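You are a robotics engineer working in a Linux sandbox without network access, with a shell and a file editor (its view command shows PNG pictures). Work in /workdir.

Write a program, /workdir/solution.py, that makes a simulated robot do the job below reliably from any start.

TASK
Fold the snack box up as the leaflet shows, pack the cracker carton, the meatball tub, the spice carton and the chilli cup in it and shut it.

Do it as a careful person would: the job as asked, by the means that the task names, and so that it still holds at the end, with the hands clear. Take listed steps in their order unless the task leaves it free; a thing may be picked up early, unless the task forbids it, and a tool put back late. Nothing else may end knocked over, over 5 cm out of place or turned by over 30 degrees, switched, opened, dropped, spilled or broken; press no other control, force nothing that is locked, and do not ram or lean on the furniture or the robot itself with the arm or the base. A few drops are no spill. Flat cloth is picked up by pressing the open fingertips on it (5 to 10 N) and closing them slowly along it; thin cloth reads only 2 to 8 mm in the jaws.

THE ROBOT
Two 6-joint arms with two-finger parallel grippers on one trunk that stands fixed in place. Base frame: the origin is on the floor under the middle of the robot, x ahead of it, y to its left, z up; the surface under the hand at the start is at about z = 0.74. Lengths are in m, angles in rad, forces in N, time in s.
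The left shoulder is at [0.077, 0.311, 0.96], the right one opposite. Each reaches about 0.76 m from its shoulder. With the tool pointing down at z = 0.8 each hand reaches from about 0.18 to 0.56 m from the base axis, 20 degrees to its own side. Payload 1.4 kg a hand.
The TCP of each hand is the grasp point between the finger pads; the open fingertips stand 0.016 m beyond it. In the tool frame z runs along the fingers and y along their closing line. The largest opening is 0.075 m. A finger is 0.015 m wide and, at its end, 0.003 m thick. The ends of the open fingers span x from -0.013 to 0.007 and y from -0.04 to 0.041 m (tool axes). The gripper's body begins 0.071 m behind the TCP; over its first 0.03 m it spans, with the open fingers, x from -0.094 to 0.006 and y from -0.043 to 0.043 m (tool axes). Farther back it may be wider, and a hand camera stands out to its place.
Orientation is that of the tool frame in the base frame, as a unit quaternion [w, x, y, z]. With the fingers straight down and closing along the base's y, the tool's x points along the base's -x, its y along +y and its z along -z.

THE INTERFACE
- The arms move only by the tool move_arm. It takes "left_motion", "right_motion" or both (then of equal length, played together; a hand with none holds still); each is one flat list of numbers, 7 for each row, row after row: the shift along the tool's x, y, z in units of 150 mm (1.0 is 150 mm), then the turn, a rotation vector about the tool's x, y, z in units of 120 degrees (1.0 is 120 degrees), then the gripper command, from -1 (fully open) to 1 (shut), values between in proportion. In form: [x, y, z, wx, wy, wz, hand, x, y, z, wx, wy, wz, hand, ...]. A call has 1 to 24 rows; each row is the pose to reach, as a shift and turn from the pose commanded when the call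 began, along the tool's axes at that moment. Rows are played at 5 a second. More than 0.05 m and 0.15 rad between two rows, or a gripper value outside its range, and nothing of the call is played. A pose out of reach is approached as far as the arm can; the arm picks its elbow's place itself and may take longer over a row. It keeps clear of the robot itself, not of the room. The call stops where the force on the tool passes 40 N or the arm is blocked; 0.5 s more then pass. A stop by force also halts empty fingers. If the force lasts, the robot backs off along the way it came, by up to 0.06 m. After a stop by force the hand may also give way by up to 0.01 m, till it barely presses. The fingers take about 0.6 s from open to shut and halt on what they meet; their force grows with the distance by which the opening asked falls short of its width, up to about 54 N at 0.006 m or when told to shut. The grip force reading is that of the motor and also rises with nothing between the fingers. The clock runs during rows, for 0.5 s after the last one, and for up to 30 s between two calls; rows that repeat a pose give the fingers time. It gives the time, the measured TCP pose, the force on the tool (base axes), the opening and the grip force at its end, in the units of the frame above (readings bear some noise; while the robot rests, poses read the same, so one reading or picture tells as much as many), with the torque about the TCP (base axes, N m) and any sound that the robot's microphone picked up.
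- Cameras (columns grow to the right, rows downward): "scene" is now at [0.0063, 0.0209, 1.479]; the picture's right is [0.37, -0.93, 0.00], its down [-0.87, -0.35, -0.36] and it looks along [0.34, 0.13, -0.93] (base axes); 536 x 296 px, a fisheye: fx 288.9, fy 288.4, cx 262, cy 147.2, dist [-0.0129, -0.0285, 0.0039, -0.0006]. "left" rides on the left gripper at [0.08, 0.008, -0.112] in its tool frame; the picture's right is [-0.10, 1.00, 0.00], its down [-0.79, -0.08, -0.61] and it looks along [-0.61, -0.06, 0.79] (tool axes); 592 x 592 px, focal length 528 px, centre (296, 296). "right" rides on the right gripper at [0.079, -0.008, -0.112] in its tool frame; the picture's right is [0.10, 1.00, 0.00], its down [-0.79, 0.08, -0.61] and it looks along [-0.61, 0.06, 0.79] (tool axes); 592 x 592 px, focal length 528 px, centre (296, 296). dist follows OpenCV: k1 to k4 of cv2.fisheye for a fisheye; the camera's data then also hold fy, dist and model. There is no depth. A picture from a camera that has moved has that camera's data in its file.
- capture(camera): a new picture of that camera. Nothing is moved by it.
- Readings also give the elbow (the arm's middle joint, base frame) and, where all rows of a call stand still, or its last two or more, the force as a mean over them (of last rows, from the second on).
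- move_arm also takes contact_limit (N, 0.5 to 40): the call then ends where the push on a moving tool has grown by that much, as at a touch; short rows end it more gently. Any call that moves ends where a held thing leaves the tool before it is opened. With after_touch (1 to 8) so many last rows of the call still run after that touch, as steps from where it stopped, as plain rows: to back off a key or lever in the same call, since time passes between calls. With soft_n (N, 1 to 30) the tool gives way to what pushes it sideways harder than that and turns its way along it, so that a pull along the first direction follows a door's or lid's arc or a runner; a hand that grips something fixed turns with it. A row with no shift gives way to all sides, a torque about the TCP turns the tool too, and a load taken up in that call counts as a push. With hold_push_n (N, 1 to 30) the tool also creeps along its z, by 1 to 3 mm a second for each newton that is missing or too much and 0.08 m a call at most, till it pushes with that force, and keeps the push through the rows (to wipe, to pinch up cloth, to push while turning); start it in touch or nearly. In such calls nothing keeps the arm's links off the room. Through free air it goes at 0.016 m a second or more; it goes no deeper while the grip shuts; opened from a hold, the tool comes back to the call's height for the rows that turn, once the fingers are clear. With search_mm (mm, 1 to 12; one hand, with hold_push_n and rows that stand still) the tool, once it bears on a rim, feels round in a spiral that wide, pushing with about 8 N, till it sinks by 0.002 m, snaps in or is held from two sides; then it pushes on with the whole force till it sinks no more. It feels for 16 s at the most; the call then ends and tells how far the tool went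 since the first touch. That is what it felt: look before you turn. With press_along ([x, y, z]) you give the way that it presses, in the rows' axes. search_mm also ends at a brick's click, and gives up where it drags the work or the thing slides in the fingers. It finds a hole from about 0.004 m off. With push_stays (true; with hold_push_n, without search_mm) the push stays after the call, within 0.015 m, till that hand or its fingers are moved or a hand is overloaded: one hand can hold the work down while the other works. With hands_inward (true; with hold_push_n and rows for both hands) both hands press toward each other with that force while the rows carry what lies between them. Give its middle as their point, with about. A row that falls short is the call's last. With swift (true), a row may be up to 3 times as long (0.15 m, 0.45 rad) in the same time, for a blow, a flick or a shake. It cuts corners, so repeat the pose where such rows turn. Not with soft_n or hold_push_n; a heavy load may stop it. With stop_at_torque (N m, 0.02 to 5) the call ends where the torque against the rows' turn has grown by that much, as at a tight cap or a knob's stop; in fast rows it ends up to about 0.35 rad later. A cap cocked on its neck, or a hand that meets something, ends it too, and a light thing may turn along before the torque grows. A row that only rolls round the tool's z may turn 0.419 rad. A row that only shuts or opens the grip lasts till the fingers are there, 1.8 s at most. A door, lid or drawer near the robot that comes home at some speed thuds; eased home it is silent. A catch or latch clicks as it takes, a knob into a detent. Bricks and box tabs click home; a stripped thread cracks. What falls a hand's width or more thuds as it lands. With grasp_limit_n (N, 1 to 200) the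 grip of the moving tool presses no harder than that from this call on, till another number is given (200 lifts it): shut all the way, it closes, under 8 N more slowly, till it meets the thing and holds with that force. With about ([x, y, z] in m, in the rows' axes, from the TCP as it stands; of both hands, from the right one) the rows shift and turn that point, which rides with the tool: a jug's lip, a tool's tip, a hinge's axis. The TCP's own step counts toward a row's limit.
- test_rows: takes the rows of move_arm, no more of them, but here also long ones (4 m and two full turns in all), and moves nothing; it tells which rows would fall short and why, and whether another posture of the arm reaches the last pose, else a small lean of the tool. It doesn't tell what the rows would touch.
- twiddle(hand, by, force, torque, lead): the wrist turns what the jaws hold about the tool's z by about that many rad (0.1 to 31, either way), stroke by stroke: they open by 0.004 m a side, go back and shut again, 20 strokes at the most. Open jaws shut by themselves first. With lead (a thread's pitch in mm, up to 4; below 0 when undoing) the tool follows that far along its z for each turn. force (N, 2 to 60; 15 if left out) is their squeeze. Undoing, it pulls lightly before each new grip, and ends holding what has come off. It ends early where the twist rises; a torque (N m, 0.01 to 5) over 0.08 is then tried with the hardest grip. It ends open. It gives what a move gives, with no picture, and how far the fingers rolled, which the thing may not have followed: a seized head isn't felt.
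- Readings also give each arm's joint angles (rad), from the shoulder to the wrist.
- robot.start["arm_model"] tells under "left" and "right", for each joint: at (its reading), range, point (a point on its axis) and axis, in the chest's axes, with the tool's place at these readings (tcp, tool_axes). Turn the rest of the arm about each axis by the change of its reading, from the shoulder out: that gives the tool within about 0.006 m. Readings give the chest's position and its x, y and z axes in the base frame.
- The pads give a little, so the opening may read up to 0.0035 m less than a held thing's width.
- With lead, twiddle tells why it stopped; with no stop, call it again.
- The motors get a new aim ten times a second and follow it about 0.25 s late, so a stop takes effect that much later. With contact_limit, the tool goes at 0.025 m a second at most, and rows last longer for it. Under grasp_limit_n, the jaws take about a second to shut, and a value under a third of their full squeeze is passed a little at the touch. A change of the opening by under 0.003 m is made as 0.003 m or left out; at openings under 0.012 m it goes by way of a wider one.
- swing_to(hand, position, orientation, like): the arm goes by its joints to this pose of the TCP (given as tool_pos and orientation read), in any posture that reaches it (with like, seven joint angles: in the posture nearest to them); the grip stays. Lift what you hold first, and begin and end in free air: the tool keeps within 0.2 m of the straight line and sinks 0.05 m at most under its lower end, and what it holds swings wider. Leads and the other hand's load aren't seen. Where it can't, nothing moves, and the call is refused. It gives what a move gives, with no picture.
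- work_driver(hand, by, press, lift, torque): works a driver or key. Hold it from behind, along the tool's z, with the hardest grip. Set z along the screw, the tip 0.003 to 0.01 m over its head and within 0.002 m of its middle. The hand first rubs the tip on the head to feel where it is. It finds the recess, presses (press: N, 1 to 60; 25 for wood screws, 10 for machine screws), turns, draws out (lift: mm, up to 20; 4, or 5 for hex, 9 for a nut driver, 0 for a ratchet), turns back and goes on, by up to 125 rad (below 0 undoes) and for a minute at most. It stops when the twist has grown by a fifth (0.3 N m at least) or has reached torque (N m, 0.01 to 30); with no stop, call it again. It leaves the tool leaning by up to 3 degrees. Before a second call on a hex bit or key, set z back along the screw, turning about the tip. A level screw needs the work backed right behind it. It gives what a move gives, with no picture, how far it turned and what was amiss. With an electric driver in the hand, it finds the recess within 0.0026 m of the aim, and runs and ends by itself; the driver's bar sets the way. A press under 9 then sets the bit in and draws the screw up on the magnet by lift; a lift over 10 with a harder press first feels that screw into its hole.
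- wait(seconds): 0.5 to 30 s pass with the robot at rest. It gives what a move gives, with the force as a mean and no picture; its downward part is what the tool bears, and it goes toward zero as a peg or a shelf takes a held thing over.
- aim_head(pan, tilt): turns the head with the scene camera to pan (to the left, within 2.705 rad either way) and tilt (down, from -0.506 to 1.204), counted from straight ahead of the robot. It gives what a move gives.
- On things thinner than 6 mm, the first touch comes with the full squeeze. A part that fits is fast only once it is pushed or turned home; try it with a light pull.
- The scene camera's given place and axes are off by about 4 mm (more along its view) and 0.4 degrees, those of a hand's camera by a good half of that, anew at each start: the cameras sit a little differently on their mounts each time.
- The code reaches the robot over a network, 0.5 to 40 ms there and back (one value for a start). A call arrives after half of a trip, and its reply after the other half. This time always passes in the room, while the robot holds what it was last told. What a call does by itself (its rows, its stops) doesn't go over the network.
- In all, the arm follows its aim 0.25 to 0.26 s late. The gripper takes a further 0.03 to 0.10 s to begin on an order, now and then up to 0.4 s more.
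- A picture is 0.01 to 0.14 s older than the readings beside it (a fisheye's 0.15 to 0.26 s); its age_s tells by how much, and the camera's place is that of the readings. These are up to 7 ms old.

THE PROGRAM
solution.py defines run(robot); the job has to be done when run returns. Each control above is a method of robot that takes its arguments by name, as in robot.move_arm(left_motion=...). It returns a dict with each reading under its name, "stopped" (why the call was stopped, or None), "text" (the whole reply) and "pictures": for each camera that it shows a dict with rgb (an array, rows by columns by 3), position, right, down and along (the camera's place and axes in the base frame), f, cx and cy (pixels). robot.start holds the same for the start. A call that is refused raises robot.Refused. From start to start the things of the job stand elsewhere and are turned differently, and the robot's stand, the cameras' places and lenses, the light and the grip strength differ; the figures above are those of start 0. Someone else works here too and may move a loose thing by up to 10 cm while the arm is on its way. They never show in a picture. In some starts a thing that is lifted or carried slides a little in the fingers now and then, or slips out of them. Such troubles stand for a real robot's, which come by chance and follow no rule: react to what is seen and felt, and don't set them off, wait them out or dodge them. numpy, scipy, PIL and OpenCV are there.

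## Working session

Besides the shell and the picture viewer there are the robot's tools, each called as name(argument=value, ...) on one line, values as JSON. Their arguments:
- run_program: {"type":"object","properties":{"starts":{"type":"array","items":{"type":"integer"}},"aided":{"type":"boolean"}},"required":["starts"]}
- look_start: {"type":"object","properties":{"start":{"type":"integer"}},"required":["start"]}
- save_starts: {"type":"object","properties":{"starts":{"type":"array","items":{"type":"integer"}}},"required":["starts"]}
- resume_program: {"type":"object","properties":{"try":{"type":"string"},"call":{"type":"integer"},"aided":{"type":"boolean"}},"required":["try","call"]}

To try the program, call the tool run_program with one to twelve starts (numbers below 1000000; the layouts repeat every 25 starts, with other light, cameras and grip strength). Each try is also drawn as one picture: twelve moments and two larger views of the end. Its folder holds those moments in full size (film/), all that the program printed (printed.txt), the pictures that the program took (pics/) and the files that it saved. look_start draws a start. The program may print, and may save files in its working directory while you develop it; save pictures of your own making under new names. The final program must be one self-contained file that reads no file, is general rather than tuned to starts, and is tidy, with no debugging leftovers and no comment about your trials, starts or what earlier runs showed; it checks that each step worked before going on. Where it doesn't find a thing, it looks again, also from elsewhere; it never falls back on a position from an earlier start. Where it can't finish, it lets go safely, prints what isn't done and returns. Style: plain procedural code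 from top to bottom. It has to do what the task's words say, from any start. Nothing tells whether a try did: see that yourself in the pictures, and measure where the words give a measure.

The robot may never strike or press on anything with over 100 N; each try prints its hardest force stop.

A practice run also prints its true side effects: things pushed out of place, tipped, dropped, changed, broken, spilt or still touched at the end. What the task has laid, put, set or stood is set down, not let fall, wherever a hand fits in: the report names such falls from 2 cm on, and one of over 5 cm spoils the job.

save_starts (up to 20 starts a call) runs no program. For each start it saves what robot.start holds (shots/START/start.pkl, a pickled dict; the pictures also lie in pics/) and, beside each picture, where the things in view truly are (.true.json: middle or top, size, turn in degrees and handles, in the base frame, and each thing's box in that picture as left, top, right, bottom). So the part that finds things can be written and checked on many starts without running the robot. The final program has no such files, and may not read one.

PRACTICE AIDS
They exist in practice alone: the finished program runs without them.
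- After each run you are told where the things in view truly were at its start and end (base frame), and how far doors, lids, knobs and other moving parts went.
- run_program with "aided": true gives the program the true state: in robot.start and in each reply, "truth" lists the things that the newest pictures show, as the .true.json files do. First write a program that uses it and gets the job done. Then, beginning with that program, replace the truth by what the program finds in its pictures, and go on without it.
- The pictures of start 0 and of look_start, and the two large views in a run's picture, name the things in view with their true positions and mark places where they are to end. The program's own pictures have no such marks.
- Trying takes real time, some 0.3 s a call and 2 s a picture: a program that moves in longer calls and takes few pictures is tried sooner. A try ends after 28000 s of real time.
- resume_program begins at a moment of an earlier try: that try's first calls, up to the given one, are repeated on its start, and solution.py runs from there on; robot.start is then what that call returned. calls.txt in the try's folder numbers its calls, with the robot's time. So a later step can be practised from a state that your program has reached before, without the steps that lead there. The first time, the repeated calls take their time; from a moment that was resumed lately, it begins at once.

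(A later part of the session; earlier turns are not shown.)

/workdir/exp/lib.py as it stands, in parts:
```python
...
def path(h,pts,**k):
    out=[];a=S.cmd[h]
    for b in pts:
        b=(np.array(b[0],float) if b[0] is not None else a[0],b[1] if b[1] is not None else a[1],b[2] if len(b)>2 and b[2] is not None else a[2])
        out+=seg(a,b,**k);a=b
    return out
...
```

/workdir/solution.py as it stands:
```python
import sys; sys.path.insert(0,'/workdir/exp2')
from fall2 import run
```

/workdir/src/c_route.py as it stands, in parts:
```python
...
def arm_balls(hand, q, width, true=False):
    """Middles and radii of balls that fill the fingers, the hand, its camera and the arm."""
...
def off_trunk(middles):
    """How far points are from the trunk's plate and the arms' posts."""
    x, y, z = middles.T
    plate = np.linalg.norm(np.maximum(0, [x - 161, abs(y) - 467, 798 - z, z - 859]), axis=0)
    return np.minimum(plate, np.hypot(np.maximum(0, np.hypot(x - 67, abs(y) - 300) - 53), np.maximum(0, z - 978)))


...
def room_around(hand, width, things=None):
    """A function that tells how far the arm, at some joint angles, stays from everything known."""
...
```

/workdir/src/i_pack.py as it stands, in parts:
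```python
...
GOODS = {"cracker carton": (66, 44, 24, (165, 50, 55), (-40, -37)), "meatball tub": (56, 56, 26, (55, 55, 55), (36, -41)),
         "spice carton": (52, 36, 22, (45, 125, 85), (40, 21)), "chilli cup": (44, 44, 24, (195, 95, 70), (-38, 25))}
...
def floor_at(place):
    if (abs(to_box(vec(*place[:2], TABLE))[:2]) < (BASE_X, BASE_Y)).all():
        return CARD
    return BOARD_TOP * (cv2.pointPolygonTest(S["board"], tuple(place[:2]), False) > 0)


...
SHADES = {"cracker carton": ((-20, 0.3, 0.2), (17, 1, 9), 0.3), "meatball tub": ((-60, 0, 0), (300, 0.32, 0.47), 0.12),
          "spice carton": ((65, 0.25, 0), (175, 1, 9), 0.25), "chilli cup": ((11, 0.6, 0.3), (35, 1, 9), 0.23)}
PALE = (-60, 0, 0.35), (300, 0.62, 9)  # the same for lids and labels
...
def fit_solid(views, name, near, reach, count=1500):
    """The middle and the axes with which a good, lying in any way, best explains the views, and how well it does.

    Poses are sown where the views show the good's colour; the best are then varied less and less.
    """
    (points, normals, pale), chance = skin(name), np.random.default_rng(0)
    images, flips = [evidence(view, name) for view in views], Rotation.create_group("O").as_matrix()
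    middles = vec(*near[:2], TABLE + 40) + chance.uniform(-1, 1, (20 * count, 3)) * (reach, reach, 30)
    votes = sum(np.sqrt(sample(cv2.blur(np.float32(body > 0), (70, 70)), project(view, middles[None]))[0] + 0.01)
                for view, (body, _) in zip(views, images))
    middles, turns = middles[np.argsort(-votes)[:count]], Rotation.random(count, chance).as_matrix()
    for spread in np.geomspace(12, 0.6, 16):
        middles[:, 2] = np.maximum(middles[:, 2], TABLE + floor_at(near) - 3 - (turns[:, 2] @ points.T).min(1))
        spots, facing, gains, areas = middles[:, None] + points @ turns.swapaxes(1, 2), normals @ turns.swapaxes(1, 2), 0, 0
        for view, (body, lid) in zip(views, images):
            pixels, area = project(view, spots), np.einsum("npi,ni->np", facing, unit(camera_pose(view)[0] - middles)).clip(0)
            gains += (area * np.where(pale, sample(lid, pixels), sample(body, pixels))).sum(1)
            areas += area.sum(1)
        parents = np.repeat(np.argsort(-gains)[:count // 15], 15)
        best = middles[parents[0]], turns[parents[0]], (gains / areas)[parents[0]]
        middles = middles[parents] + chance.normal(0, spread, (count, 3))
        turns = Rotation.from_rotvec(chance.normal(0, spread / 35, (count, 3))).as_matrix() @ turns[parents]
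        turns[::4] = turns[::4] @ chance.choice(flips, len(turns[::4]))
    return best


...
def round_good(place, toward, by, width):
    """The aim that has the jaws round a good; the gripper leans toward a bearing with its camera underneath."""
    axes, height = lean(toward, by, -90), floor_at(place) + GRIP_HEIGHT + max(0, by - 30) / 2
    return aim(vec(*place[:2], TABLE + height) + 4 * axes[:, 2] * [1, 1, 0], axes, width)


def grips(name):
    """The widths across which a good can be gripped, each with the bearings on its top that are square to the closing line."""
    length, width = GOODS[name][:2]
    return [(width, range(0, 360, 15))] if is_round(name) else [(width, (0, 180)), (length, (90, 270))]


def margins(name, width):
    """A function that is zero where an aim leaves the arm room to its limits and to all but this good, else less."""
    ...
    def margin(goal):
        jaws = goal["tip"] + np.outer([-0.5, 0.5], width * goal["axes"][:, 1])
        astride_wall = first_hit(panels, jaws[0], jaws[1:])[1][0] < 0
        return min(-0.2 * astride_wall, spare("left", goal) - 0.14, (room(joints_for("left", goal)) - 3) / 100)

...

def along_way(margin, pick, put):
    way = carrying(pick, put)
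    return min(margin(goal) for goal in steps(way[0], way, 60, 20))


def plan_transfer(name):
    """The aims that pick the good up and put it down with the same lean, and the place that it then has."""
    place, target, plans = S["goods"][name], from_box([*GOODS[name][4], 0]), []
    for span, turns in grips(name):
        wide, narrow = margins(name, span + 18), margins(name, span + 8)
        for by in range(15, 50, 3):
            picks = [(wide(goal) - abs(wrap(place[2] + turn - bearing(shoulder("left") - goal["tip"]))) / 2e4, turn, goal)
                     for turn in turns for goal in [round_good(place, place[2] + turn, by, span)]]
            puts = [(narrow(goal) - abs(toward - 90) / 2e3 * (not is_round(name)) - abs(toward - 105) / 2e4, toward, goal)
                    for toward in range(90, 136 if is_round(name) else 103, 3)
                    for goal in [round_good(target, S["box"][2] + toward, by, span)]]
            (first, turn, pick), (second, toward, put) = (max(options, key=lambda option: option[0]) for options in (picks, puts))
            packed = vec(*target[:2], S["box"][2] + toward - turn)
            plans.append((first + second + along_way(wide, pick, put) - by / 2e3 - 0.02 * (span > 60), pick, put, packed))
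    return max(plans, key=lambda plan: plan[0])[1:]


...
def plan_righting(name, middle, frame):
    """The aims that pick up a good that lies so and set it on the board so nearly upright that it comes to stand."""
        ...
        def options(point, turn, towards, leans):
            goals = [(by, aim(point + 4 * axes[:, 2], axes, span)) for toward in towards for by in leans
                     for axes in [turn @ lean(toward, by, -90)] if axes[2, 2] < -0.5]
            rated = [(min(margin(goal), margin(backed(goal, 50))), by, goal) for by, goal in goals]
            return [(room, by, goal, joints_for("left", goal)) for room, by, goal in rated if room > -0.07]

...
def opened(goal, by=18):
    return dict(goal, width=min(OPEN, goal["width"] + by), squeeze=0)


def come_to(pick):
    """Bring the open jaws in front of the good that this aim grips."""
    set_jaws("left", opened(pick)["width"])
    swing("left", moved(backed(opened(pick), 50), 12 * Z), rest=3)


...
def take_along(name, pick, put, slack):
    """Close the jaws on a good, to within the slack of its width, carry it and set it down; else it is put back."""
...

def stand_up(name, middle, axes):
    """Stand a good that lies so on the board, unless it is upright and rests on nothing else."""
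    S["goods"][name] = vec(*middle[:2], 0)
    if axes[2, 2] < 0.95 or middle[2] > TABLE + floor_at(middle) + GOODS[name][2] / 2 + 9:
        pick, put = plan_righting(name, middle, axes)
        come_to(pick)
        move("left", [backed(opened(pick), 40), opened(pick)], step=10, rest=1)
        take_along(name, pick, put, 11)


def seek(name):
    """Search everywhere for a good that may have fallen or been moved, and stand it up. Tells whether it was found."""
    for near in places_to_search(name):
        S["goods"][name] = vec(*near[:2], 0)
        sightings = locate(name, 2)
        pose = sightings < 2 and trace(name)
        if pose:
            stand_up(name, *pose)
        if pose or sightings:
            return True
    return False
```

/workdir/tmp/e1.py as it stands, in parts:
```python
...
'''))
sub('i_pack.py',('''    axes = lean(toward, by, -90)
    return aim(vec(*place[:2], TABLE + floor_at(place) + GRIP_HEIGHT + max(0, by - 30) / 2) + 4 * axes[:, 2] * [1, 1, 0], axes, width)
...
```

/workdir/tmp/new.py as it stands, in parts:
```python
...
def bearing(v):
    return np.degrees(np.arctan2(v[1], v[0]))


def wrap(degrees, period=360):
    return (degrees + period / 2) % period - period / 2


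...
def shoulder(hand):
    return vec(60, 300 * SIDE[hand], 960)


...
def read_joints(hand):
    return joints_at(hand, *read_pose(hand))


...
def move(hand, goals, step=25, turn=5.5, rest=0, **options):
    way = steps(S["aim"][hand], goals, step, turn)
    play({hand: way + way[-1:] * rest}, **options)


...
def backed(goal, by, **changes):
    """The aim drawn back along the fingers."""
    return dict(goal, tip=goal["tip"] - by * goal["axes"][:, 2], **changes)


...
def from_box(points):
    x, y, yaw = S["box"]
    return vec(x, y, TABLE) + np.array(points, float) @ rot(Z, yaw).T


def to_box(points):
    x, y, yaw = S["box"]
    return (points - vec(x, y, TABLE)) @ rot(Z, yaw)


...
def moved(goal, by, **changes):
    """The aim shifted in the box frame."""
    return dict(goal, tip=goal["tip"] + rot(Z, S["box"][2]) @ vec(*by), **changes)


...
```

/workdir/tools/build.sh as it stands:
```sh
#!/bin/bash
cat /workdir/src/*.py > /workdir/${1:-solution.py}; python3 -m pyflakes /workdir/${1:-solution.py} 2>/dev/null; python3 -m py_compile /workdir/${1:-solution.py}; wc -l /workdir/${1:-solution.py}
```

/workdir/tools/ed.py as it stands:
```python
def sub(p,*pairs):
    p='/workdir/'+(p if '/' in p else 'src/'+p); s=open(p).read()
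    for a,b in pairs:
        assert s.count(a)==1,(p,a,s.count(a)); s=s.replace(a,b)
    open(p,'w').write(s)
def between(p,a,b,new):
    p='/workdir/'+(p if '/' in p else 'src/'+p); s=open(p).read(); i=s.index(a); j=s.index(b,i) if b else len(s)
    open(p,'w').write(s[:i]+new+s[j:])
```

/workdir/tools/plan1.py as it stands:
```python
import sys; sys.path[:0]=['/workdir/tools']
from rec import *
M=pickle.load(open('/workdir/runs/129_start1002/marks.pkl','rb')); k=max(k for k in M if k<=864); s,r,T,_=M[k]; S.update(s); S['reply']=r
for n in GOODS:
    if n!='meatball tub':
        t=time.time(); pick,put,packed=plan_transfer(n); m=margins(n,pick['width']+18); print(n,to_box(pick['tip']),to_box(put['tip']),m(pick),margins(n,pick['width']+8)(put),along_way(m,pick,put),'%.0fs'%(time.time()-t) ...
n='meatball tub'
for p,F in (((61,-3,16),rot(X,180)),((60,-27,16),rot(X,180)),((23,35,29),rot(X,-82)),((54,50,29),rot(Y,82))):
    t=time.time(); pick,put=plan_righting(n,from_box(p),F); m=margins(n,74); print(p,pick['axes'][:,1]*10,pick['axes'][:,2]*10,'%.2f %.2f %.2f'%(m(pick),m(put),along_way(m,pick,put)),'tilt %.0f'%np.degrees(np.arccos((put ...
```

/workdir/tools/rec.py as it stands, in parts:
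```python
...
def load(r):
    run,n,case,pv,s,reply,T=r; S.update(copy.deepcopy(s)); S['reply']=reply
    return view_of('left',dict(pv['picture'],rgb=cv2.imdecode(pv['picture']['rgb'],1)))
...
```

```bash
cd /workdir; for s in 1000 1003 1021 1023; do echo "=== $s"; grep -E "CASE|RESULT|solid|plan|Trying|>>|Stopped|END|packed" runs/130_start$s/log.txt | sed -n '/CASE/,$p' | cut -c1-140 | tail -34; done; for s in 1010 1013 1017 1022 1014 1016 1020 1024; do echo "== $s"; grep -E "CASE|Trying again: [^u]" runs/130_start$s/log.txt | cut -c1-110; done
```

```text
=== 1000
CASE 742 cracker carton wall box frame [-13.   8.  15.] tilt 180
Trying again: upset
769 solid cra 3 0.88 err [-0. -4. -1.] tilt 177/180 toward 125
777 solid cra 7 0.90 err [-0. -3. -1.] tilt 177/180 toward 142
  plan span 44 tool [  0. -79. -62.] -> [ 29.  51. -81.] left tilt 90 margins -0.00 -0.00 -0.00 5s
811 solid cra 3 0.80 err [-2. -3. -1.] tilt 90/90 toward 58
820 solid cra 7 0.71 err [-2. -1. -1.] tilt 86/90 toward 56
  plan span 44 tool [-27. -46. -85.] -> [ 35.  61. -71.] left tilt 9 margins -0.00 -0.00 -0.00 5s
848 t=1943 packed cracker carton
  >> 855 pack_goods:163>pack:147 stopped in row 10 (left hand): the held thing left the tool; the commanded pose is now the measured one
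CASE 859 meatball tub wall box frame [ 68. 108.  19.] tilt 16
Trying again: upset
888 solid mea 3 0.23 err [-3. -8. -2.] tilt 11/16 toward -5
898 solid mea 7 0.27 err [-3. -8. -5.] tilt 14/16 toward -7
923 solid mea 3 0.30 err [-0. -5. -5.] tilt 11/16 toward -24
932 solid mea 7 0.28 err [-1. -5. -5.] tilt 12/16 toward -9
955 solid mea 3 0.31 err [-6. -6. -3.] tilt 19/16 toward 13
964 solid mea 7 0.27 err [-2. -5. -5.] tilt 13/16 toward -11
987 solid mea 3 0.31 err [-8. -6. -2.] tilt 17/16 toward 10
996 solid mea 7 0.30 err [-4. -6. -4.] tilt 15/16 toward -16
1020 solid mea 3 0.27 err [ -0. -11.  -6.] tilt 7/16 toward -33
1028 solid mea 7 0.29 err [-1. -8. -5.] tilt 11/16 toward -12
1052 solid mea 3 0.33 err [-5. -8. -4.] tilt 16/16 toward -27
1062 solid mea 7 0.33 err [-5. -7. -4.] tilt 17/16 toward -1
1085 solid mea 3 0.24 err [-2. -9. -5.] tilt 10/16 toward 12
1094 solid mea 7 0.26 err [-2. -6. -4.] tilt 12/16 toward -25
1119 solid mea 3 0.34 err [-3. -6. -4.] tilt 15/16 toward -19
1128 solid mea 7 0.30 err [-1. -5. -5.] tilt 12/16 toward -20
RESULT [('cra', array([-41., -34.,  15.]), 0), ('mea', array([ 63., 115.,  19.]), 16), ('spi', array([ 20., 319.,  20.]), 0), ('chi', array(
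Stopped because the meatball tub is not seen in the box - not done: packing the goods, shutting it
END 1137 t=2602 real 3464s Sf=90 Sn=89 Eff=90 Efn=90 FW=90 WT=82 IW=97 Ebf=92 Ebn=91 BW=30 L=37 Wf=89 Wn=90 LF=56 box 376 -174 y1 z0 t0
=== 1003
1136 solid mea 3 0.19 err [ 0.  3. -1.] tilt 66/82 toward 90
1145 solid mea 7 0.22 err [ 0.  4. -1.] tilt 67/82 toward 93
  plan span 56 tool [ 27. -39. -88.] -> [ 29.  51. -81.] left tilt 9 margins -0.00 -0.00 -0.00 1s
Trying again: the jaws did not close on the meatball tub
1177 solid mea 3 0.33 err [-3.  0. -0.] tilt 76/82 toward 90
1186 solid mea 7 0.33 err [-3.  1. -0.] tilt 75/82 toward 89
Trying again: the meatball tub lies where the hand can't take it
1215 solid mea 3 0.25 err [ 1.  2. -2.] tilt 71/82 toward 90
1224 solid mea 7 0.23 err [-0.  2. -2.] tilt 71/82 toward 89
Trying again: the meatball tub lies where the hand can't take it
1252 solid mea 3 0.32 err [-27.   6.  61.] tilt 78/82 toward -171
1261 solid mea 7 0.23 err [-2.  1. -1.] tilt 73/82 toward 89
  plan span 56 tool [ 49. -39. -78.] -> [ 29.  51. -81.] left tilt 18 margins -0.00 -0.00 -0.00 2s
Trying again: the jaws did not close on the meatball tub
1316 solid mea 3 0.32 err [-127.  -72.   61.] tilt 115/82 toward -114
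1325 solid mea 7 0.32 err [-159.  -75.   49.] tilt 131/82 toward -132
Trying again: the meatball tub lies where the hand can't take it
  >> 1341 pack_goods:163>pack:140>seek:391>locate:108>views_of:99>snap_from:58>swing:111 left hand out of reach, approached as far as the ar
  >> 1344 pack_goods:163>pack:140>seek:391>locate:108>views_of:99>snap_from:58>swing:111 left hand out of reach, approached as far as the ar
  >> 1347 pack_goods:163>pack:140>seek:391>locate:108>views_of:99>snap_from:58>swing:111 left hand out of reach, approached as far as the ar
  >> 1350 pack_goods:163>pack:140>seek:391>locate:108>views_of:99>snap_from:58>swing:111 left hand out of reach, approached as far as the ar
  >> 1353 pack_goods:163>pack:140>seek:391>locate:108>views_of:99>snap_from:58>swing:111 left hand out of reach, approached as far as the ar
  >> 1356 pack_goods:163>pack:140>seek:391>locate:108>views_of:99>snap_from:58>swing:111 left hand out of reach, approached as far as the ar
  >> 1359 pack_goods:163>pack:140>seek:391>locate:108>views_of:99>snap_from:58>swing:111 left hand out of reach, approached as far as the ar
  >> 1362 pack_goods:163>pack:140>seek:391>locate:108>views_of:99>snap_from:58>swing:111 left hand out of reach, approached as far as the ar
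  >> 1365 pack_goods:163>pack:140>seek:391>locate:108>views_of:99>snap_from:58>swing:111 left hand out of reach, approached as far as the ar
  >> 1368 pack_goods:163>pack:140>seek:391>locate:108>views_of:99>snap_from:58>swing:111 left hand out of reach, approached as far as the ar
  >> 1371 pack_goods:163>pack:140>seek:391>locate:108>views_of:99>snap_from:58>swing:111 left hand out of reach, approached as far as the ar
1385 solid mea 3 0.34 err [-167.  -40.   33.] tilt 173/82 toward -165
1394 solid mea 7 0.23 err [-168.  -35.   26.] tilt 122/82 toward -123
Trying again: the meatball tub lies where the hand can't take it
RESULT [('cra', array([-41., -30.,  15.]), 0), ('mea', array([-63.,  57.,  29.]), 82), ('spi', array([167., 360.,  20.]), 0), ('chi', array(
Stopped because the meatball tub is not seen in the box - not done: packing the goods, shutting it
END 1410 t=3280 real 4209s Sf=89 Sn=89 Eff=90 Efn=90 FW=89 WT=85 IW=94 Ebf=91 Ebn=92 BW=31 L=35 Wf=92 Wn=92 LF=58 box 372 -160 y3 z0 t0
=== 1021
917 solid mea 7 0.24 err [2. 5. 1.] tilt 62/82 toward 85
  plan span 56 tool [-10. -57. -82.] -> [  0.  31. -95.] left tilt 9 margins -0.00 -0.00 -0.00 3s
Trying again: the jaws did not close on the meatball tub
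952 solid mea 3 0.30 err [ 3.  1. -1.] tilt 65/82 toward 70
961 solid mea 7 0.27 err [ 4.  3. -1.] tilt 64/82 toward 74
  plan span 56 tool [-15. -58. -80.] -> [  0.  31. -95.] left tilt 9 margins -0.00 -0.00 -0.00 6s
Trying again: the jaws did not close on the meatball tub
1014 solid mea 3 0.27 err [ 4.  5. -2.] tilt 59/82 toward 79
1023 solid mea 7 0.28 err [ 3.  5. -1.] tilt 63/82 toward 79
  plan span 56 tool [ -4. -31. -95.] -> [ 29.  51. -81.] left tilt 9 margins -0.00 -0.00 -0.00 5s
Trying again: the jaws did not close on the meatball tub
1059 solid mea 3 0.33 err [4. 1. 0.] tilt 71/82 toward 80
1067 solid mea 7 0.30 err [ 3.  1. -1.] tilt 69/82 toward 80
  plan span 56 tool [-13. -53. -84.] -> [ 23.  39. -89.] left tilt 9 margins -0.00 -0.00 -0.00 3s
Trying again: the jaws did not close on the meatball tub
1123 solid mea 3 0.24 err [ 2.  4. -2.] tilt 66/82 toward 80
1132 solid mea 7 0.28 err [ 2.  4. -2.] tilt 64/82 toward 75
  plan span 56 tool [ -2. -33. -94.] -> [ 29.  51. -81.] left tilt 9 margins -0.01 -0.00 -0.00 5s
Trying again: the jaws did not close on the meatball tub
1185 solid mea 3 0.33 err [ 3.  2. -2.] tilt 62/82 toward 78
1194 solid mea 7 0.28 err [ 4.  2. -3.] tilt 66/82 toward 80
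  plan span 56 tool [ -1. -37. -93.] -> [ 29.  51. -81.] left tilt 9 margins -0.00 -0.00 -0.00 2s
Trying again: the jaws did not close on the meatball tub
1228 solid mea 3 0.26 err [ 3.  0. -2.] tilt 71/82 toward 76
1237 solid mea 7 0.26 err [ 3.  2. -2.] tilt 70/82 toward 81
  plan span 56 tool [-13. -54. -83.] -> [ 23.  39. -89.] left tilt 9 margins -0.00 -0.00 -0.00 2s
Trying again: the jaws did not close on the meatball tub
1288 solid mea 3 0.31 err [6. 3. 0.] tilt 69/82 toward 91
1297 solid mea 7 0.24 err [ 2.  3. -2.] tilt 67/82 toward 85
  plan span 56 tool [  2. -38. -92.] -> [ 29.  51. -81.] left tilt 9 margins -0.00 -0.00 -0.00 2s
Trying again: the jaws did not close on the meatball tub
RESULT [('cra', array([-43., -23.,  15.]), 0), ('mea', array([27., 53., 29.]), 82), ('spi', array([ 94., 333.,  20.]), 0), ('chi', array([ 1
Stopped because the meatball tub is not seen in the box - not done: packing the goods, shutting it
END 1314 t=3103 real 4009s Sf=89 Sn=89 Eff=90 Efn=90 FW=89 WT=87 IW=93 Ebf=91 Ebn=92 BW=31 L=33 Wf=92 Wn=91 LF=56 box 392 -189 y2 z0 t0
=== 1023
839 t=1922 packed cracker carton
CASE 854 meatball tub boxside box frame [ 33. -32.  29.] tilt 82
Trying again: upset
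886 solid mea 3 0.23 err [ 2. -1. -3.] tilt 79/82 toward 121
896 solid mea 7 0.20 err [-0. -0. -2.] tilt 74/82 toward 123
  plan span 56 tool [ 35. -51. -79.] -> [-15. -27. -95.] left tilt 18 margins -0.00 -0.00 -0.00 10s
925 t=2134 packed meatball tub
CASE 934 spice carton wall box frame [ 42. 125.  22.] tilt 4
Trying again: upset
967 t=2231 packed spice carton
CASE 975 chilli cup wall box frame [ 58. 106.  29.] tilt 36
Trying again: upset
1004 solid chi 3 0.22 err [ 3. -6. -2.] tilt 48/36 toward 92
1029 solid chi 3 0.22 err [ 2. -3. -0.] tilt 39/36 toward 93
1049 solid chi 3 0.23 err [-0. -4. -1.] tilt 37/36 toward 92
1066 solid chi 3 0.00 err [ -66. -229.   -7.] tilt 90/36 toward 99
1080 solid chi 3 0.00 err [133. 138.  40.] tilt 102/36 toward -27
1097 solid chi 3 0.18 err [ 0. -4.  1.] tilt 38/36 toward 94
1112 solid chi 3 0.18 err [-1. -3.  1.] tilt 39/36 toward 91
1138 solid chi 3 0.27 err [-0. -5.  1.] tilt 38/36 toward 90
1146 solid chi 7 0.22 err [-0. -5.  1.] tilt 42/36 toward 88
1168 solid chi 3 0.29 err [ 1. -3. -1.] tilt 43/36 toward 94
1177 solid chi 7 0.22 err [-0. -4. -1.] tilt 39/36 toward 88
1195 solid chi 3 0.21 err [ 2. -7. -2.] tilt 46/36 toward 90
1212 solid chi 3 0.00 err [ -59. -228.   -8.] tilt 85/36 toward 96
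1227 solid chi 3 0.00 err [-105.  371.    9.] tilt 97/36 toward -74
1244 solid chi 3 0.14 err [ 3. -8. -4.] tilt 38/36 toward 95
1261 solid chi 3 0.10 err [ 0. -6. -1.] tilt 39/36 toward 101
1277 solid chi 3 0.00 err [191. 311.  19.] tilt 55/36 toward 65
1294 solid chi 3 0.22 err [ 2. -6. -3.] tilt 42/36 toward 97
1311 solid chi 3 0.15 err [ 0. -4. -2.] tilt 38/36 toward 88
RESULT [('cra', array([-38., -31.,  15.]), 0), ('mea', array([ 35., -35.,  16.]), 0), ('spi', array([38., 22., 14.]), 0), ('chi', array([ 57
Stopped because the chilli cup is not seen in the box - not done: packing the goods, shutting it
END 1313 t=3007 real 3889s Sf=90 Sn=89 Eff=90 Efn=90 FW=89 WT=84 IW=95 Ebf=91 Ebn=91 BW=34 L=36 Wf=91 Wn=92 LF=56 box 378 -173 y3 z0 t0
== 1010
# 112 lift_side near Trying again: the fingertips did not catch the back ear
CASE 812 cracker carton in box frame [-49. -26.  15.] tilt 0
Trying again: the left arm stopped: out of reach
Trying again: the left arm stopped: out of reach
Trying again: the left arm stopped: out of reach
Trying again: the left arm stopped: out of reach
Trying again: the left arm stopped: out of reach
CASE 960 meatball tub wall box frame [ 61. 160.  13.] tilt 180
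CASE 1036 spice carton wall box frame [111. 107.  11.] tilt 0
CASE 1083 chilli cup early box frame [ 38. 115.  21.] tilt 81
  bip [(4, 69)] [-1.3  9.9  2.2] Trying again: the box is not where it was
== 1013
CASE 775 cracker carton wall box frame [  4. 104.  40.] tilt 90
CASE 857 meatball tub side box frame [114. 267.  26.] tilt 82
CASE 931 spice carton wall box frame [ 67. 139.  11.] tilt 180
CASE 1045 chilli cup in box frame [-50.  27.  15.] tilt 0
== 1017
CASE 748 cracker carton wall box frame [ 28. 292.  21.] tilt 0
CASE 881 meatball tub wall box frame [142. 387.  22.] tilt 0
CASE 948 spice carton boxside box frame [-44.  45.  29.] tilt 90
Trying again: the jaws did not close on the spice carton
Trying again: the jaws did not close on the spice carton
CASE 1187 chilli cup wall box frame [-17.  53.  24.] tilt 81
== 1022
CASE 761 cracker carton in box frame [-32. -19.  15.] tilt 0
CASE 802 meatball tub wall box frame [118.  93.  13.] tilt 0
  bip [(12, 60)] [-6.9 23.2  9.2] Trying again: the box is not where it was
  bip [(9, 83)] [-7.1 26.2 10.1] Trying again: the box is not where it was
  bip [(12, 83)] [-4.  16.1  5.3] Trying again: the box is not where it was
CASE 984 spice carton wall box frame [ 75. 145.  11.] tilt 180
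CASE 1157 chilli cup wall box frame [-19. 156.  12.] tilt 180
Trying again: the chilli cup is not where it was
== 1014
CASE 756 cracker carton wall box frame [-38. 103.  33.] tilt 90
CASE 837 meatball tub side box frame [126. 239.  26.] tilt 82
CASE 912 spice carton early box frame [ 41. 168.  11.] tilt 0
CASE 961 chilli cup boxside box frame [-17.  29.  24.] tilt 81
== 1016
CASE 755 cracker carton wall box frame [33.  6. 15.] tilt 180
CASE 876 meatball tub wall box frame [  3. 167.  13.] tilt 180
CASE 956 spice carton side box frame [ 92. 326.  35.] tilt 90
CASE 1030 chilli cup early box frame [-20. 178.  12.] tilt 0
== 1020
CASE 766 cracker carton early box frame [ -3. 126.  20.] tilt 12
CASE 806 meatball tub wall box frame [ 69. 106.  26.] tilt 82
Trying again: the jaws did not close on the meatball tub
Trying again: the meatball tub is not where it was
Trying again: the meatball tub is not where it was
CASE 1027 spice carton wall box frame [ 53. 123.  21.] tilt 159
Trying again: the spice carton lies where the hand can't take it
Trying again: the spice carton lies where the hand can't take it
CASE 1225 chilli cup side box frame [ 28. 267.  30.] tilt 81
== 1024
CASE 794 cracker carton wall box frame [-44.   6.  15.] tilt 180
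CASE 915 meatball tub early box frame [111. 232.  13.] tilt 0
CASE 961 spice carton side box frame [-25. 286.  37.] tilt 78
CASE 1035 chilli cup wall box frame [-13. 119.  12.] tilt 0
```

```bash
cd /workdir; grep -E "CASE|Trying|>>|sight" runs/130_start1010/log.txt | sed -n '/CASE/,$p' | head -16 | cut -c1-170; python - <<'E'
import sys; sys.path[:0]=['/workdir/tools']
from rec import *
for run,lo,hi,name in (('130_start1021',900,1030,'meatball tub'),('130_start1003',1140,1152,'meatball tub'),('130_start1017',960,1060,'spice carton'),('130_start1020',830,860,'meatball tub')):
    L=pickle.load(open('runs/%s/log.pkl'%run,'rb')); M=pickle.load(open('runs/%s/marks.pkl'%run,'rb')); print(run)
    for e in L:
        if lo<=e['n']<=hi and 'stand_up' in e['where'] and e['name']=='move_arm':
            S.update(M[max(k for k in M if k<=e['n'])][0]); h=e['hands']['left']; t=e['truth'][name]
            print(e['n'],e['where'].split('stand_up')[1][:30],h[0],'w %.1f f %.0f'%h[3:],e.get('push',{}).get('left',[0,0])[1],np.array(e['left_wrist_force']),'good',to_box(vec(*t['centre'])*1000+vec(*S['gauge'][:2],0)),t['tilt'])
E
```

```text
CASE 812 cracker carton in box frame [-49. -26.  15.] tilt 0
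Trying again: upset
827 sight cra 0.83 z3 t0 err [ 0.2 -1.2  0.1] in box [-48.5 -27.5]
829 sight cra 0.80 z3 t0 err [ 0.2 -1.2  0.1] in box [-48.5 -27.5]
831 sight cra 0.80 z3 t0 err [ 0.2 -2.   0.1] in box [-48.6 -28.3]
  >> 833 pack_goods:163>pack:147>transfer:367>come_to:328>swing:111 left hand out of reach, approached as far as the arm can: row 22 (row 22: the arm would meet the robot
Trying again: the left arm stopped: out of reach
850 sight cra 0.85 z3 t0 err [ 0.2 -1.2  0.1] in box [-48.5 -27.8]
852 sight cra 0.88 z3 t0 err [-0.6 -1.2  0.1] in box [-49.3 -27.7]
854 sight cra 0.86 z3 t0 err [ 0.2 -1.2  0.1] in box [-48.5 -27.8]
  >> 856 pack_goods:163>pack:147>transfer:367>come_to:328>swing:111 left hand out of reach, approached as far as the arm can: row 21 (row 21: the arm would meet the robot
Trying again: the left arm stopped: out of reach
873 sight cra 0.83 z3 t0 err [ 0.2 -1.2  0.1] in box [-47.2 -28.7]
875 sight cra 0.88 z3 t0 err [ 0.2 -1.2  0.1] in box [-47.2 -28.7]
877 sight cra 0.83 z3 t0 err [ 0.2 -1.2  0.1] in box [-47.2 -28.7]
  >> 879 pack_goods:163>pack:147>transfer:367>come_to:328>swing:111 left hand out of reach, approached as far as the arm can: row 20 (row 20: the arm would meet the robot
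130_start1021
918 :382>come_to:327>set_jaws:316 [25.5 89.4 97. ] w 74.9 f 0 [26.2 89.  97.7] [-0.7 -0.3 -1.1] good [10.5 43.6 29. ] 82
919 :382>come_to:328>swing:111 [19.2 75.4 78. ] w 74.9 f 0 [18.7 75.  79.2] [ 3.  -1.4 -1.1] good [10.5 43.6 29. ] 82
920 :383 [16.9 42.4 53.3] w 74.9 f 0 [12.3 46.7 26.5] [-2.7  5.6  9.3] good [12.3 21.5 29. ] 82
921 :384>take_along:344 [15.1 31.3 45.2] w 24.6 f 0 [12.3 46.7 26.5] [-5.2  4.4  5. ] good [19.8 13.1 29. ] 82
962 :382>come_to:327>set_jaws:316 [-11.4 123.6 150. ] w 74.5 f 0 [-10.8 123.9 149.4] [ 2.2 -2.8 -0.8] good [13.2 41.1 29. ] 82
963 :382>come_to:328>swing:111 [25.4 70.9 76.5] w 74.5 f 0 [26.  69.9 77. ] [-5.4  4.5 -0.5] good [13.2 41.1 29. ] 82
964 :383 [24.6 36.4 56.9] w 74.5 f 0 [16.9 41.2 25.1] [-3.8  7.8  9.7] good [12.8 14.1 29. ] 82
965 :384>take_along:344 [15.1 27.9 55. ] w 25.4 f 1 [16.9 41.2 25.1] [-5.1  5.1  8.1] good [15.3  5.9 29. ] 82
1024 :382>come_to:327>set_jaws:316 [-17.2 153.5 134.9] w 74.9 f 0 [-17.8 153.5 134.2] [ 2.9 -3.3 -0.1] good [ 7.8 50.5 29. ] 82
1025 :382>come_to:328>swing:111 [12.9 71.3 82.7] w 74.9 f 0 [13.8 69.1 83.6] [-3.6  4.5 -0.6] good [ 7.8 50.5 29. ] 82
1026 :383 [13.6 61.7 54.3] w 74.9 f 0 [10.7 53.9 24.1] [-4.2  8.8  9.5] good [ 7.8 50.5 29. ] 82
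1027 :384>take_along:344 [ 3.9 54.1 54.6] w 25.4 f 2 [10.7 53.9 24.1] [-2.3  2.7  9. ] good [ 5.2 40.6 29. ] 82
130_start1003
1146 :382>come_to:327>set_jaws:316 [-105.9   72.1   97.7] w 74.5 f 0 [-106.2   70.2   98.7] [-0.8  2.5 -0.5] good [-59.6  55.8  29. ] 82
1147 :382>come_to:328>swing:111 [-72.   79.2  81.2] w 74.5 f 0 [-70.9  78.   80.9] [ 2.4 -3.8 -0.9] good [-59.6  55.8  29. ] 82
1148 :383 [-61.1  61.1  23.1] w 74.5 f 0 [-58.3  57.8  25. ] [-3.2  3.7  1.3] good [-59.6  55.8  29. ] 82
1149 :384>take_along:344 [-60.7  60.7  22.6] w 63.0 f 13 [-58.3  57.8  25. ] [-0.8  2.1  1.5] good [-59.7  54.8  29. ] 82
130_start1017
986 :382>come_to:327>set_jaws:316 [-70.  106.6 145. ] w 54.0 f 0 [-67.2 106.7 147. ] [ 6.7 -5.2  0.8] good [-42.8  42.6  29. ] 90
987 :382>come_to:328>swing:111 [-29.3  66.4  77. ] w 54.0 f 0 [-29.9  64.3  77.6] [-0.5  1.3  1.4] good [-42.8  42.6  29. ] 90
988 :383 [-34.6  27.6  56.5] w 54.0 f 1 [-44.1  39.3  24.7] [-3.6  7.1  9.2] good [-40.7  13.4  29. ] 90
989 :384>take_along:344 [-40.5  26.8  55.3] w 19.2 f 1 [-44.1  39.3  24.7] [-6.   8.2  9.7] good [-34.2   6.   29. ] 90
1048 :382>come_to:327>set_jaws:316 [-42.2  94.  114.7] w 53.7 f 0 [-41.1  92.1 116.6] [-0.8  1.3 -1.4] good [-46.4  40.9  29. ] 90
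1049 :382>come_to:328>swing:111 [-32.2  67.   75.3] w 53.7 f 0 [-32.   66.6  75. ] [ 1.1 -1.1  1.2] good [-46.4  40.9  29. ] 90
1050 :383 [-41.2  24.8  57.3] w 53.7 f 0 [-48.2  36.8  26.3] [-2.9  5.1  8.5] good [-50.8   3.1  29. ] 90
1051 :384>take_along:344 [-47.9  24.   56.2] w 17.5 f 0 [-48.2  36.8  26.3] [-0.3  1.4  7.7] good [-45.2  -3.3  29. ] 90
130_start1020
846 :382>come_to:327>set_jaws:316 [ 48.3 123.2  93.5] w 75.1 f 0 [ 48.3 123.2  93.6] [ 4.9 -5.2 -0.5] good [ 66.5 109.3  26. ] 82
847 :382>come_to:328>swing:111 [41.9 95.3 78.5] w 75.1 f 0 [40.8 97.8 79.1] [ 0.9 -0.8  1.4] good [ 66.5 109.3  26. ] 82
848 :383 [65.9 94.4 67.4] w 74.7 f 0 [ 66.2 105.3  24.7] [-4.8  2.4 12.6] good [ 66.5 109.3  26. ] 82
849 :384>take_along:344 [69.5 92.9 54.9] w 25.0 f 0 [ 66.2 105.3  24.7] [-7.7  8.   9.5] good [ 66.5 109.3  26. ] 82
```

```bash
cd /workdir; grep -n "def swing" -B32 -A22 src/c_route.py | cut -d- -f2- | sed -n '12,70p'; grep -n "def off_trunk" -B22 -A14 src/c_route.py | cut -d- -f2-; python - <<'E'
import sys; sys.path[:0]=['/workdir/tools']
from rec import *
import guard as G
for run,n in (('130_start1010',833),('130_start1003',1341),('130_start1003',1344)):
    L=pickle.load(open('runs/%s/log.pkl'%run,'rb')); M=pickle.load(open('runs/%s/marks.pkl'%run,'rb')); s,r,_,_=M[max(k for k in M if k<=n)]; S.update(s); e=[e for e in L if e['n']==n][0]; S['reply']=e
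    q=read_joints('left'); print(n,np.degrees(q),np.array(e['left_tool_pos'])*1000,e['left_orientation'],np.array(e['left_elbow'])*1000,np.array(e['right_tool_pos'])*1000,room_around('left',60)(q)); m,r=arm_balls('left',q,60); print((off_trunk(m)-r).round())
E
grep -E "^ *(833|1341)\b" runs/130_start1010/calls.txt runs/130_start1003/calls.txt | cut -c1-400
```

```text
                   for q in joint_steps(a, b, 0.04)[::-1])

    def raised(q, by):
        tcp, axes = links(hand, q)[3:]
        return np.clip(joints_at(hand, tcp + by * unit(Z - axes[:, 2]), axes), JOINT_LOW + 0.1, JOINT_HIGH - 0.1)

    if free(first, last):
        return [last]
    chance, trees = np.random.default_rng(0), ([[first]], [[last]])
    for attempt in range(600):
        tree, facing_tree = trees[attempt % 2], trees[1 - attempt % 2]
        chain = tree[0] if attempt < 6 else tree[chance.integers(len(tree))]
        q = raised(chain[-1], 50 * (1 + attempt // 2) if attempt < 6 else 30) + (attempt >= 6) * chance.normal(0, 0.22, 6)
        if (q > JOINT_LOW + 0.08).all() and (q < JOINT_HIGH - 0.08).all() and q[2] > 0.5 and free(chain[-1], q):
            tree.append(chain + [q])
            nearest = min(facing_tree, key=lambda c: np.linalg.norm(c[-1] - q))
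            if free(q, nearest[-1]):
                return (chain + [q] + nearest[::-1])[::1 - 2 * (attempt % 2)][1:]
    return None


99:def swing(hand, goal, rest=0):
    """Go round everything to an aim in free air; the grip stays."""
    now, q = S["aim"][hand], joints_for(hand, S["aim"][hand])
    stations = route(hand, q, joints_for(hand, goal), read_width(hand))
    if stations is None:
        raise Trouble("no free way for the " + hand + " hand")
    way = []
    for first, last in zip([q] + stations, stations):
        for q in joint_steps(first, last, 0.14):
            tcp, axes = true_pose(hand, q)
            way.append(aim(tcp + FINGER_END * axes[:, 2], axes, now["width"], squeeze=now["squeeze"]))
        way.append(way[-1])
    play({hand: way[:-1] + way[-1:] * rest})
    points, _, frames, tcp, axes = links(hand, q)
    if true:
        tcp, axes = true_pose(hand, q)
    x, z, radius = FINGER_BALLS.T
    local = np.vstack([np.c_[x, s * (width / 2 + radius - 4), z, radius] for s in (1, -1)] + [HAND_BALLS])
    forearm = np.linspace(points[3], points[2] + 60 * frames[2][0][:, 2], 5)
    arm = [points[4] + 58 * frames[3][0][:, 2], points[4], *forearm, points[2], points[1]]
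    return np.vstack([tcp + local[:, :3] @ axes.T, arm]), np.r_[local[:, 3], [45] * len(arm)]


def card_points(changes=None):
    """Points all over the box, as it stands or with some angles changed, in the base frame."""
    grid = np.mgrid[-140:141:10, -325:187:10].reshape(2, -1).T
    points = []
    for name, (turn, shift) in panel_frames({**S["angles"], **(changes or {})}).items():
        outline = np.float32(PANELS[name][3])
        rim = np.linspace(outline, np.roll(outline, 1, 0), 16).reshape(-1, 2)
        flat = np.vstack([rim, grid[((grid > outline.min(0)) & (grid < outline.max(0) - 4)).all(1)]])
        points.append(np.c_[flat, np.ones(len(flat))] @ turn.T + shift)
    return from_box(np.vstack(points))


37:def off_trunk(middles):
    """How far points are from the trunk's plate and the arms' posts."""
    x, y, z = middles.T
    plate = np.linalg.norm(np.maximum(0, [x - 161, abs(y) - 467, 798 - z, z - 859]), axis=0)
    return np.minimum(plate, np.hypot(np.maximum(0, np.hypot(x - 67, abs(y) - 300) - 53), np.maximum(0, z - 978)))


def trunk_room(hand, q, width):
    middles, radii = arm_balls(hand, q, width)
    return (off_trunk(middles) - radii)[:-1].min()


def room_around(hand, width, things=None):
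    """A function that tells how far the arm, at some joint angles, stays from everything known."""
    other = OTHER[hand]
833 [ 69.8  61.9  47.6  60.9 121.7  62.1] [ 291.8 -171.5  822.8] [0.281, 0.041, 0.958, 0.038] [ 148.    62.9 1084.1] [ 194.9 -593.5  998.9] -7.595469320397683
[133. 123. 134. 111. 134.  97. 120. 146. 129. 119. 130. 107. 130.  91. 114. 140.  77.  81.  86. 108. 113. 117. 140. 144. 149.  98. 106.  38.  -8. 104. 104. 132. 162. 198. 217. 227. 179. -45.]
1341 [ 98.2  31.3  89.1  45.3 119.  -76.9] [ 114.3 -150.6  918.2] [0.164, 0.958, 0.072, 0.222] [  37.2  144.  1184.9] [ 197.2 -587.8  994.9] 32.78961014004199
[ 55.  68.  62.  67.  57.  65.  58.  55.  33.  45.  40.  61.  50.  79.  69.  57.  90.  97.  56.  77.  93.  50.  65.  81.  52.  94. 116. 136. 149.  80. 114. 166. 223. 267. 251. 248. 188. -45.]
1344 [ 98.2  31.4  89.   45.6 119.  -76.8] [ 114.4 -150.   917.9] [0.162, 0.959, 0.072, 0.222] [  37.9  144.  1184.8] [ 196.9 -587.6  994.4] 32.599383142425154
[ 55.  67.  62.  67.  57.  65.  58.  55.  33.  45.  40.  60.  50.  79.  69.  57.  90.  97.  57.  77.  93.  50.  65.  81.  52.  94. 116. 136. 149.  80. 114. 166. 223. 267. 251. 248. 188. -45.]
runs/130_start1010/calls.txt:833 1919.9 s move_arm
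runs/130_start1010/calls.txt:1341 3075.4 s capture
runs/130_start1003/calls.txt:833 1915.6 s move_arm
runs/130_start1003/calls.txt:1341 3166.9 s move_arm
```

```bash
cd /workdir; cp src/i_pack.py tmp/i_pack_130.py; python - <<'E'
import sys; sys.path.insert(0,'tools')
from ed import *
sub('i_pack.py',('(35, 1, 9), 0.23)','(35, 1, 9), 0.16)'),
('''        middles[:, 2] = np.maximum(middles[:, 2], TABLE + floor_at(near) - 3 - (turns[:, 2] @ points.T).min(1))
''','''        middles[:, 0] = np.maximum(middles[:, 0], S["edge"] + 20)
        middles[:, 2] = np.clip(middles[:, 2], TABLE + floor_at(near) - 3 - (turns[:, 2] @ points.T).min(1), TABLE + 70)
'''),
('np.outer([-0.5, 0.5], width * goal["axes"][:, 1])','np.outer([-0.5, 0.5], (width + 8) * goal["axes"][:, 1])'),
('''def along_way(margin, pick, put):''','''def before_grip(pick):
    """The aim that has the jaws in front of the good that this one grips."""
    return moved(backed(pick, 50), 12 * Z)


def along_way(margin, pick, put):'''),
('''            picks = [(wide(goal) - abs(wrap(place[2] + turn - bearing(shoulder("left") - goal["tip"]))) / 2e4, turn, goal)
                     for turn in turns for goal in [round_good(place, place[2] + turn, by, span)]]
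''','''            picks = [(min(wide(goal), wide(before_grip(goal))) - abs(wrap(place[2] + turn - inward)) / 2e4, turn, goal)
                     for turn in turns for goal in [round_good(place, place[2] + turn, by, span)]]
'''),
('''    place, target, plans = S["goods"][name], from_box([*GOODS[name][4], 0]), []
''','''    place, target, plans = S["goods"][name], from_box([*GOODS[name][4], 0]), []
    inward = bearing(shoulder("left") - place)
'''),
('''            rated = [(min(margin(goal), margin(backed(goal, 50))), by, goal) for by, goal in goals]
''','''            rated = [(min(margin(backed(goal, far)) for far in range(0, 61, 15)), by, goal) for by, goal in goals]
'''),
('''moved(backed(opened(pick), 50), 12 * Z), rest=3)''','''before_grip(opened(pick)), rest=3)'''))
between('i_pack.py','def stand_up(','def seek(','''def stand_up(name, middle, axes):
    """Take a good that lies so and stand it on a free spot of the board."""
    S["goods"][name] = vec(*middle[:2], 0)
    pick, put = plan_righting(name, middle, axes)
    come_to(pick)
    move("left", [backed(opened(pick), far) for far in (45, 0)], step=10, rest=1)
    take_along(name, pick, put, 11)


''')
E
cat > tools/plan2.py <<'E'
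"plans of the packing, old against new, on logged states"
import sys; sys.path[:0]=['/workdir/tools']
from rec import *
import multiprocessing as mp
old=dict(vars(dev)); exec(open('/workdir/tmp/i_pack_127.py').read(),old)
def job(d):
    M=pickle.load(open(d+'/marks.pkl','rb')); ks=[k for k in M if len(M[k][0].get('goods',{}))==4]; o=[]
    if not ks: return o
    s,r,T,_=M[ks[0]]; S.clear(); S.update(s); S['reply']=r; L=pickle.load(open(d+'/log.pkl','rb')); T=[e for e in L if 'find_goods' in e['where']][-1 if 0 else 0]['truth']
    if not all(n in T for n in GOODS): return o
    for n in GOODS: S['goods'][n]=vec(*1000*vec(*T[n]['centre'][:2]),T[n]['yaw'])
    for n in GOODS:
        a=old['plan_transfer'](n); b=plan_transfer(n); m=margins(n,b[0]['width']+18); f=lambda p:'%d %3.0f/%4.0f %4.0f'%(p[0]['width'],np.degrees(np.arccos(-p[0]['axes'][2,2])),bearing(p[0]['axes'][:,2]),bearing(p[1]['axes'][:,2]))
        x=(m(b[0]),m(before_grip(b[0])),margins(n,b[0]['width']+8)(b[1]),along_way(m,*b[:2]))
        if f(a)!=f(b) or min(x)<-0.03: o.append('%s %s %s -> %s'%(d[-9:],n[:3],f(a),f(b))+' %.2f %.2f %.2f %.2f'%x+' | old pre %.2f'%m(before_grip(a[0])))
        S['goods'][n]=b[2]
    return o
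D_={}
for d in sorted(glob.glob('/workdir/runs/12[79]_*')+glob.glob('/workdir/runs/130_*')): D_[int(d.split('start')[1])%25]=d
print(len(D_)); print('\n'.join(sum(mp.Pool(2).map(job,list(D_.values()),1),[])))
E
time python tools/plan2.py; time python tools/plan1.py
```

```text
24
start1003 cra 66  30/  -9  -87 -> 66  30/  -9  -87 -0.00 -0.00 -0.03 -0.00 | old pre -0.00
start1011 cra 66  24/ -24  -78 -> 66  24/ -24  -78 -0.00 -0.00 -0.04 -0.00 | old pre -0.00
start1018 mea 56  45/ -24  -48 -> 56  45/ -24  -48 -0.00 -0.00 -0.07 -0.00 | old pre -0.00
start1010 cra 66  45/   9  -87 -> 66  45/   9  -87 -0.01 -0.00 -0.05 -0.00 | old pre -0.00
start1010 spi 52  24/   9  -87 -> 52  24/   9  -87 -0.04 -0.00 -0.00 -0.00 | old pre -0.00
start1022 cra 44  30/ -38  -86 -> 44  30/ -38  -86 -0.05 -0.00 -0.00 -0.00 | old pre -0.00
start1022 mea 56  42/  -8  -71 -> 56  42/  -8  -71 -0.05 -0.00 -0.03 -0.00 | old pre -0.00
start1022 spi 36  30/ -38  -86 -> 36  30/ -38  -86 -0.05 -0.00 -0.01 -0.00 | old pre -0.00
start1022 chi 44  18/  22  -71 -> 44  18/  22  -71 -0.03 -0.00 -0.00 -0.00 | old pre -0.00
cracker carton [-41.9 -39.4  12. ] [-40.  -38.8  12. ] -0.0 -0.0 -0.0 1s
spice carton [188.  459.7  27. ] [40.5 18.1 21. ] -0.0 -0.007294070302229532 -0.0 1s
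chilli cup [ 93.1 489.8  18. ] [-37.7  24.   12. ] -0.006243337373524902 -0.0 -0.0 1s
(61, -3, 16) [ 2.6  9.7 -0. ] [ 5.7 -1.5 -8.1] -0.00 -0.00 -0.00 tilt 126 4s
(60, -27, 16) [ 5.   8.7 -0. ] [ 5.1 -2.9 -8.1] -0.03 -0.00 -0.00 tilt 126 4s
(23, 35, 29) [10.  0. -0.] [ 0. -6. -8.] -0.00 -0.00 -0.00 tilt 27 3s
real	1m22.360s
user	2m36.096s
sys	0m0.307s
Traceback (most recent call last):
  File "/workdir/tools/plan1.py", line 9, in <module>
    t=time.time(); pick,put=plan_righting(n,from_box(p),F); m=margins(n,74); print(p,pick['axes'][:,1]*10,pick['axes'][:,2]*10,'%.2f %.2f %.2f'%(m(pick),m(put),along_way(m,pick,put)),'tilt %.0f'%np.degrees(np.arccos((put['axes']@pick['axes'].T@F[:,2])[2])),'%.0fs'%(time.time()-t))
                            ~~~~~~~~~~~~~^^^^^^^^^^^^^^^^^
  File "/workdir/src/i_pack.py", line 324, in plan_righting
    raise Trouble("the " + name + " lies where the hand can't take it")
dev.Trouble: the meatball tub lies where the hand can't take it

real	0m16.634s
user	0m15.651s
sys	0m0.070s
```

```bash
cd /workdir; sed -n '17,85p' src/i_pack.py; tools/build.sh; cp solution.py tmp/sol_131.py; awk 'length>130' solution.py; python -m pyflakes solution.py 2>&1 | head; python -c "import solution"
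```

```text
def likeness(name, yaw, step, blur, sheen):
    """A picture of a good's top on a dark ground, the part of it that is to be compared, the top alone and its inked part."""
    length, width, _, ink, _ = GOODS[name]
    half = int((np.hypot(length, width * (not is_round(name))) / 2 + 6) / step)
    grid = step * (np.moveaxis(np.mgrid[:4 * half + 2, :4 * half + 2, :1], 0, -1)[:, :, 0] / 2 - half - 0.25) @ rot(Z, yaw)
    u, v = 2 * abs(grid[..., 0]) / length, 2 * grid[..., 1] / width
    if is_round(name):
        beyond, writing = (np.hypot(u, v) - 1) * width / 2, np.hypot(u, v) < 0.64
        inked = np.select([abs(np.hypot(u, v) - 0.815) < 0.04, np.hypot(u, v) < 0.5], [1, 0.22])
    else:
        beyond, writing = np.maximum((u - 1) * length, (abs(v) - 1) * width) / 2, (u < 0.55) & (abs(v - 0.32) < 0.25)
        inked = np.select([writing, (u < 0.9) & (abs(v - 0.32) < 0.42), (u < 0.7) & (abs(v + 0.5) < 0.13)], [0.5, 0, 0.7], 1)
    colours = np.where(beyond[..., None] < 0, CREAM + inked[..., None] * (vec(*ink) - CREAM) + sheen, 70)
    parts = (beyond < 2 * blur) & ~writing, beyond < -blur, (beyond < -blur) & (inked == 1)
    return [cv2.resize(np.float32(image), None, fx=0.5, fy=0.5, interpolation=cv2.INTER_AREA)
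            for image in (cv2.GaussianBlur(colours, (0, 0), 2 * blur / step), *parts)]


def match_good(view, name, middle, reach, floor, yaws):
    """The place (x, y, yaw) within reach of the middle at which the view looks most like a good on this floor, and how much."""
    top = vec(*middle[:2], TABLE + floor + GOODS[name][2])
    blur = max(1.15, 0.9 * np.linalg.norm(top - camera_pose(view)[0]) / view["lens"]["f"])
    (step, sheen), results = (2, 0) if view["camera"] == "scene" else (0.8, SHEEN), []
    count = int((reach + 46) / step)
    pixels = project(view, top + step * np.moveaxis(np.mgrid[-count:count + 1, -count:count + 1, :1], 0, -1)[:, :, 0])
    image, clear = cv2.GaussianBlur(sample(view["rgb"], pixels) + 3, (0, 0), 1 / step), np.float32(sample(view["clear"], pixels))

    def pattern(rgb):
        return rgb[..., 2] / cv2.GaussianBlur(rgb[..., 1] + rgb[..., 2], (0, 0), 4 * blur / step) - 0.5

    def mean(plane, weights):
        return cv2.matchTemplate(plane, weights / weights.sum(), cv2.TM_CCORR)

    seen, ground = pattern(image), cv2.inRange(cv2.cvtColor(image, cv2.COLOR_RGB2HSV), *GROUND) / np.float32(255)
    for yaw in yaws[:1] if is_round(name) else yaws:
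        colours, compared, alone, inked = likeness(name, yaw, step, blur, sheen)
        wanted = pattern(colours) - np.average(pattern(colours), weights=compared)
        spreads = (mean(seen**2, compared) - mean(seen, compared)**2 + 3e-4) * np.average(wanted**2, weights=compared)
        score = cv2.matchTemplate(seen, wanted * compared, cv2.TM_CCORR) / compared.sum() / np.sqrt(spreads)
        shown, printed = np.dstack([mean(image[..., i], alone) for i in range(3)]), colours[alone > 0.5].mean(0)
        tint = np.min([np.ptp(np.log(shown / (printed + more * sheen)), axis=2) for more in (-1, 0, 1.5)], axis=0)
        score -= np.maximum(0, tint - 0.15) + 2 * np.maximum(0, 0.85 - mean(clear, alone))
        if view["camera"] != "scene" and not is_round(name):
            score -= 0.5 * np.maximum(0, mean(ground, inked) - 0.08)
        cell = vec(*np.unravel_index(score.argmax(), score.shape))
        results.append((score.max(), *top[:2] + step * (cell + len(alone) // 2 - count), yaw))
    return vec(*max(results)[1:]), max(results)[0]


def floor_at(place):
    if (abs(to_box(vec(*place[:2], TABLE))[:2]) < (BASE_X, BASE_Y)).all():
        return CARD
    return BOARD_TOP * (cv2.pointPolygonTest(S["board"], tuple(place[:2]), False) > 0)


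def sight(view, name, near, reach, yaws=range(0, 360, 10), least=0.57):
    """The place of an upright good in a hand's view, or None where it is not within reach of this place."""
    place = match_good(view, name, near, reach, floor_at(near), yaws)[0]
    place, score = match_good(view, name, place, 12, floor_at(place), place[2] + np.arange(-7.5, 8, 1.5))
    return place if score > least else None


def find_goods(lost=None):
    """See from the head roughly where the board is, and the goods that are not packed or are lost."""
    park()
    view = snap("scene")
    S["board"] = find_board(view)
    S["things"]["board"] = board_points(35)
2345 /workdir/solution.py
python3.13: No module named pyflakes
```

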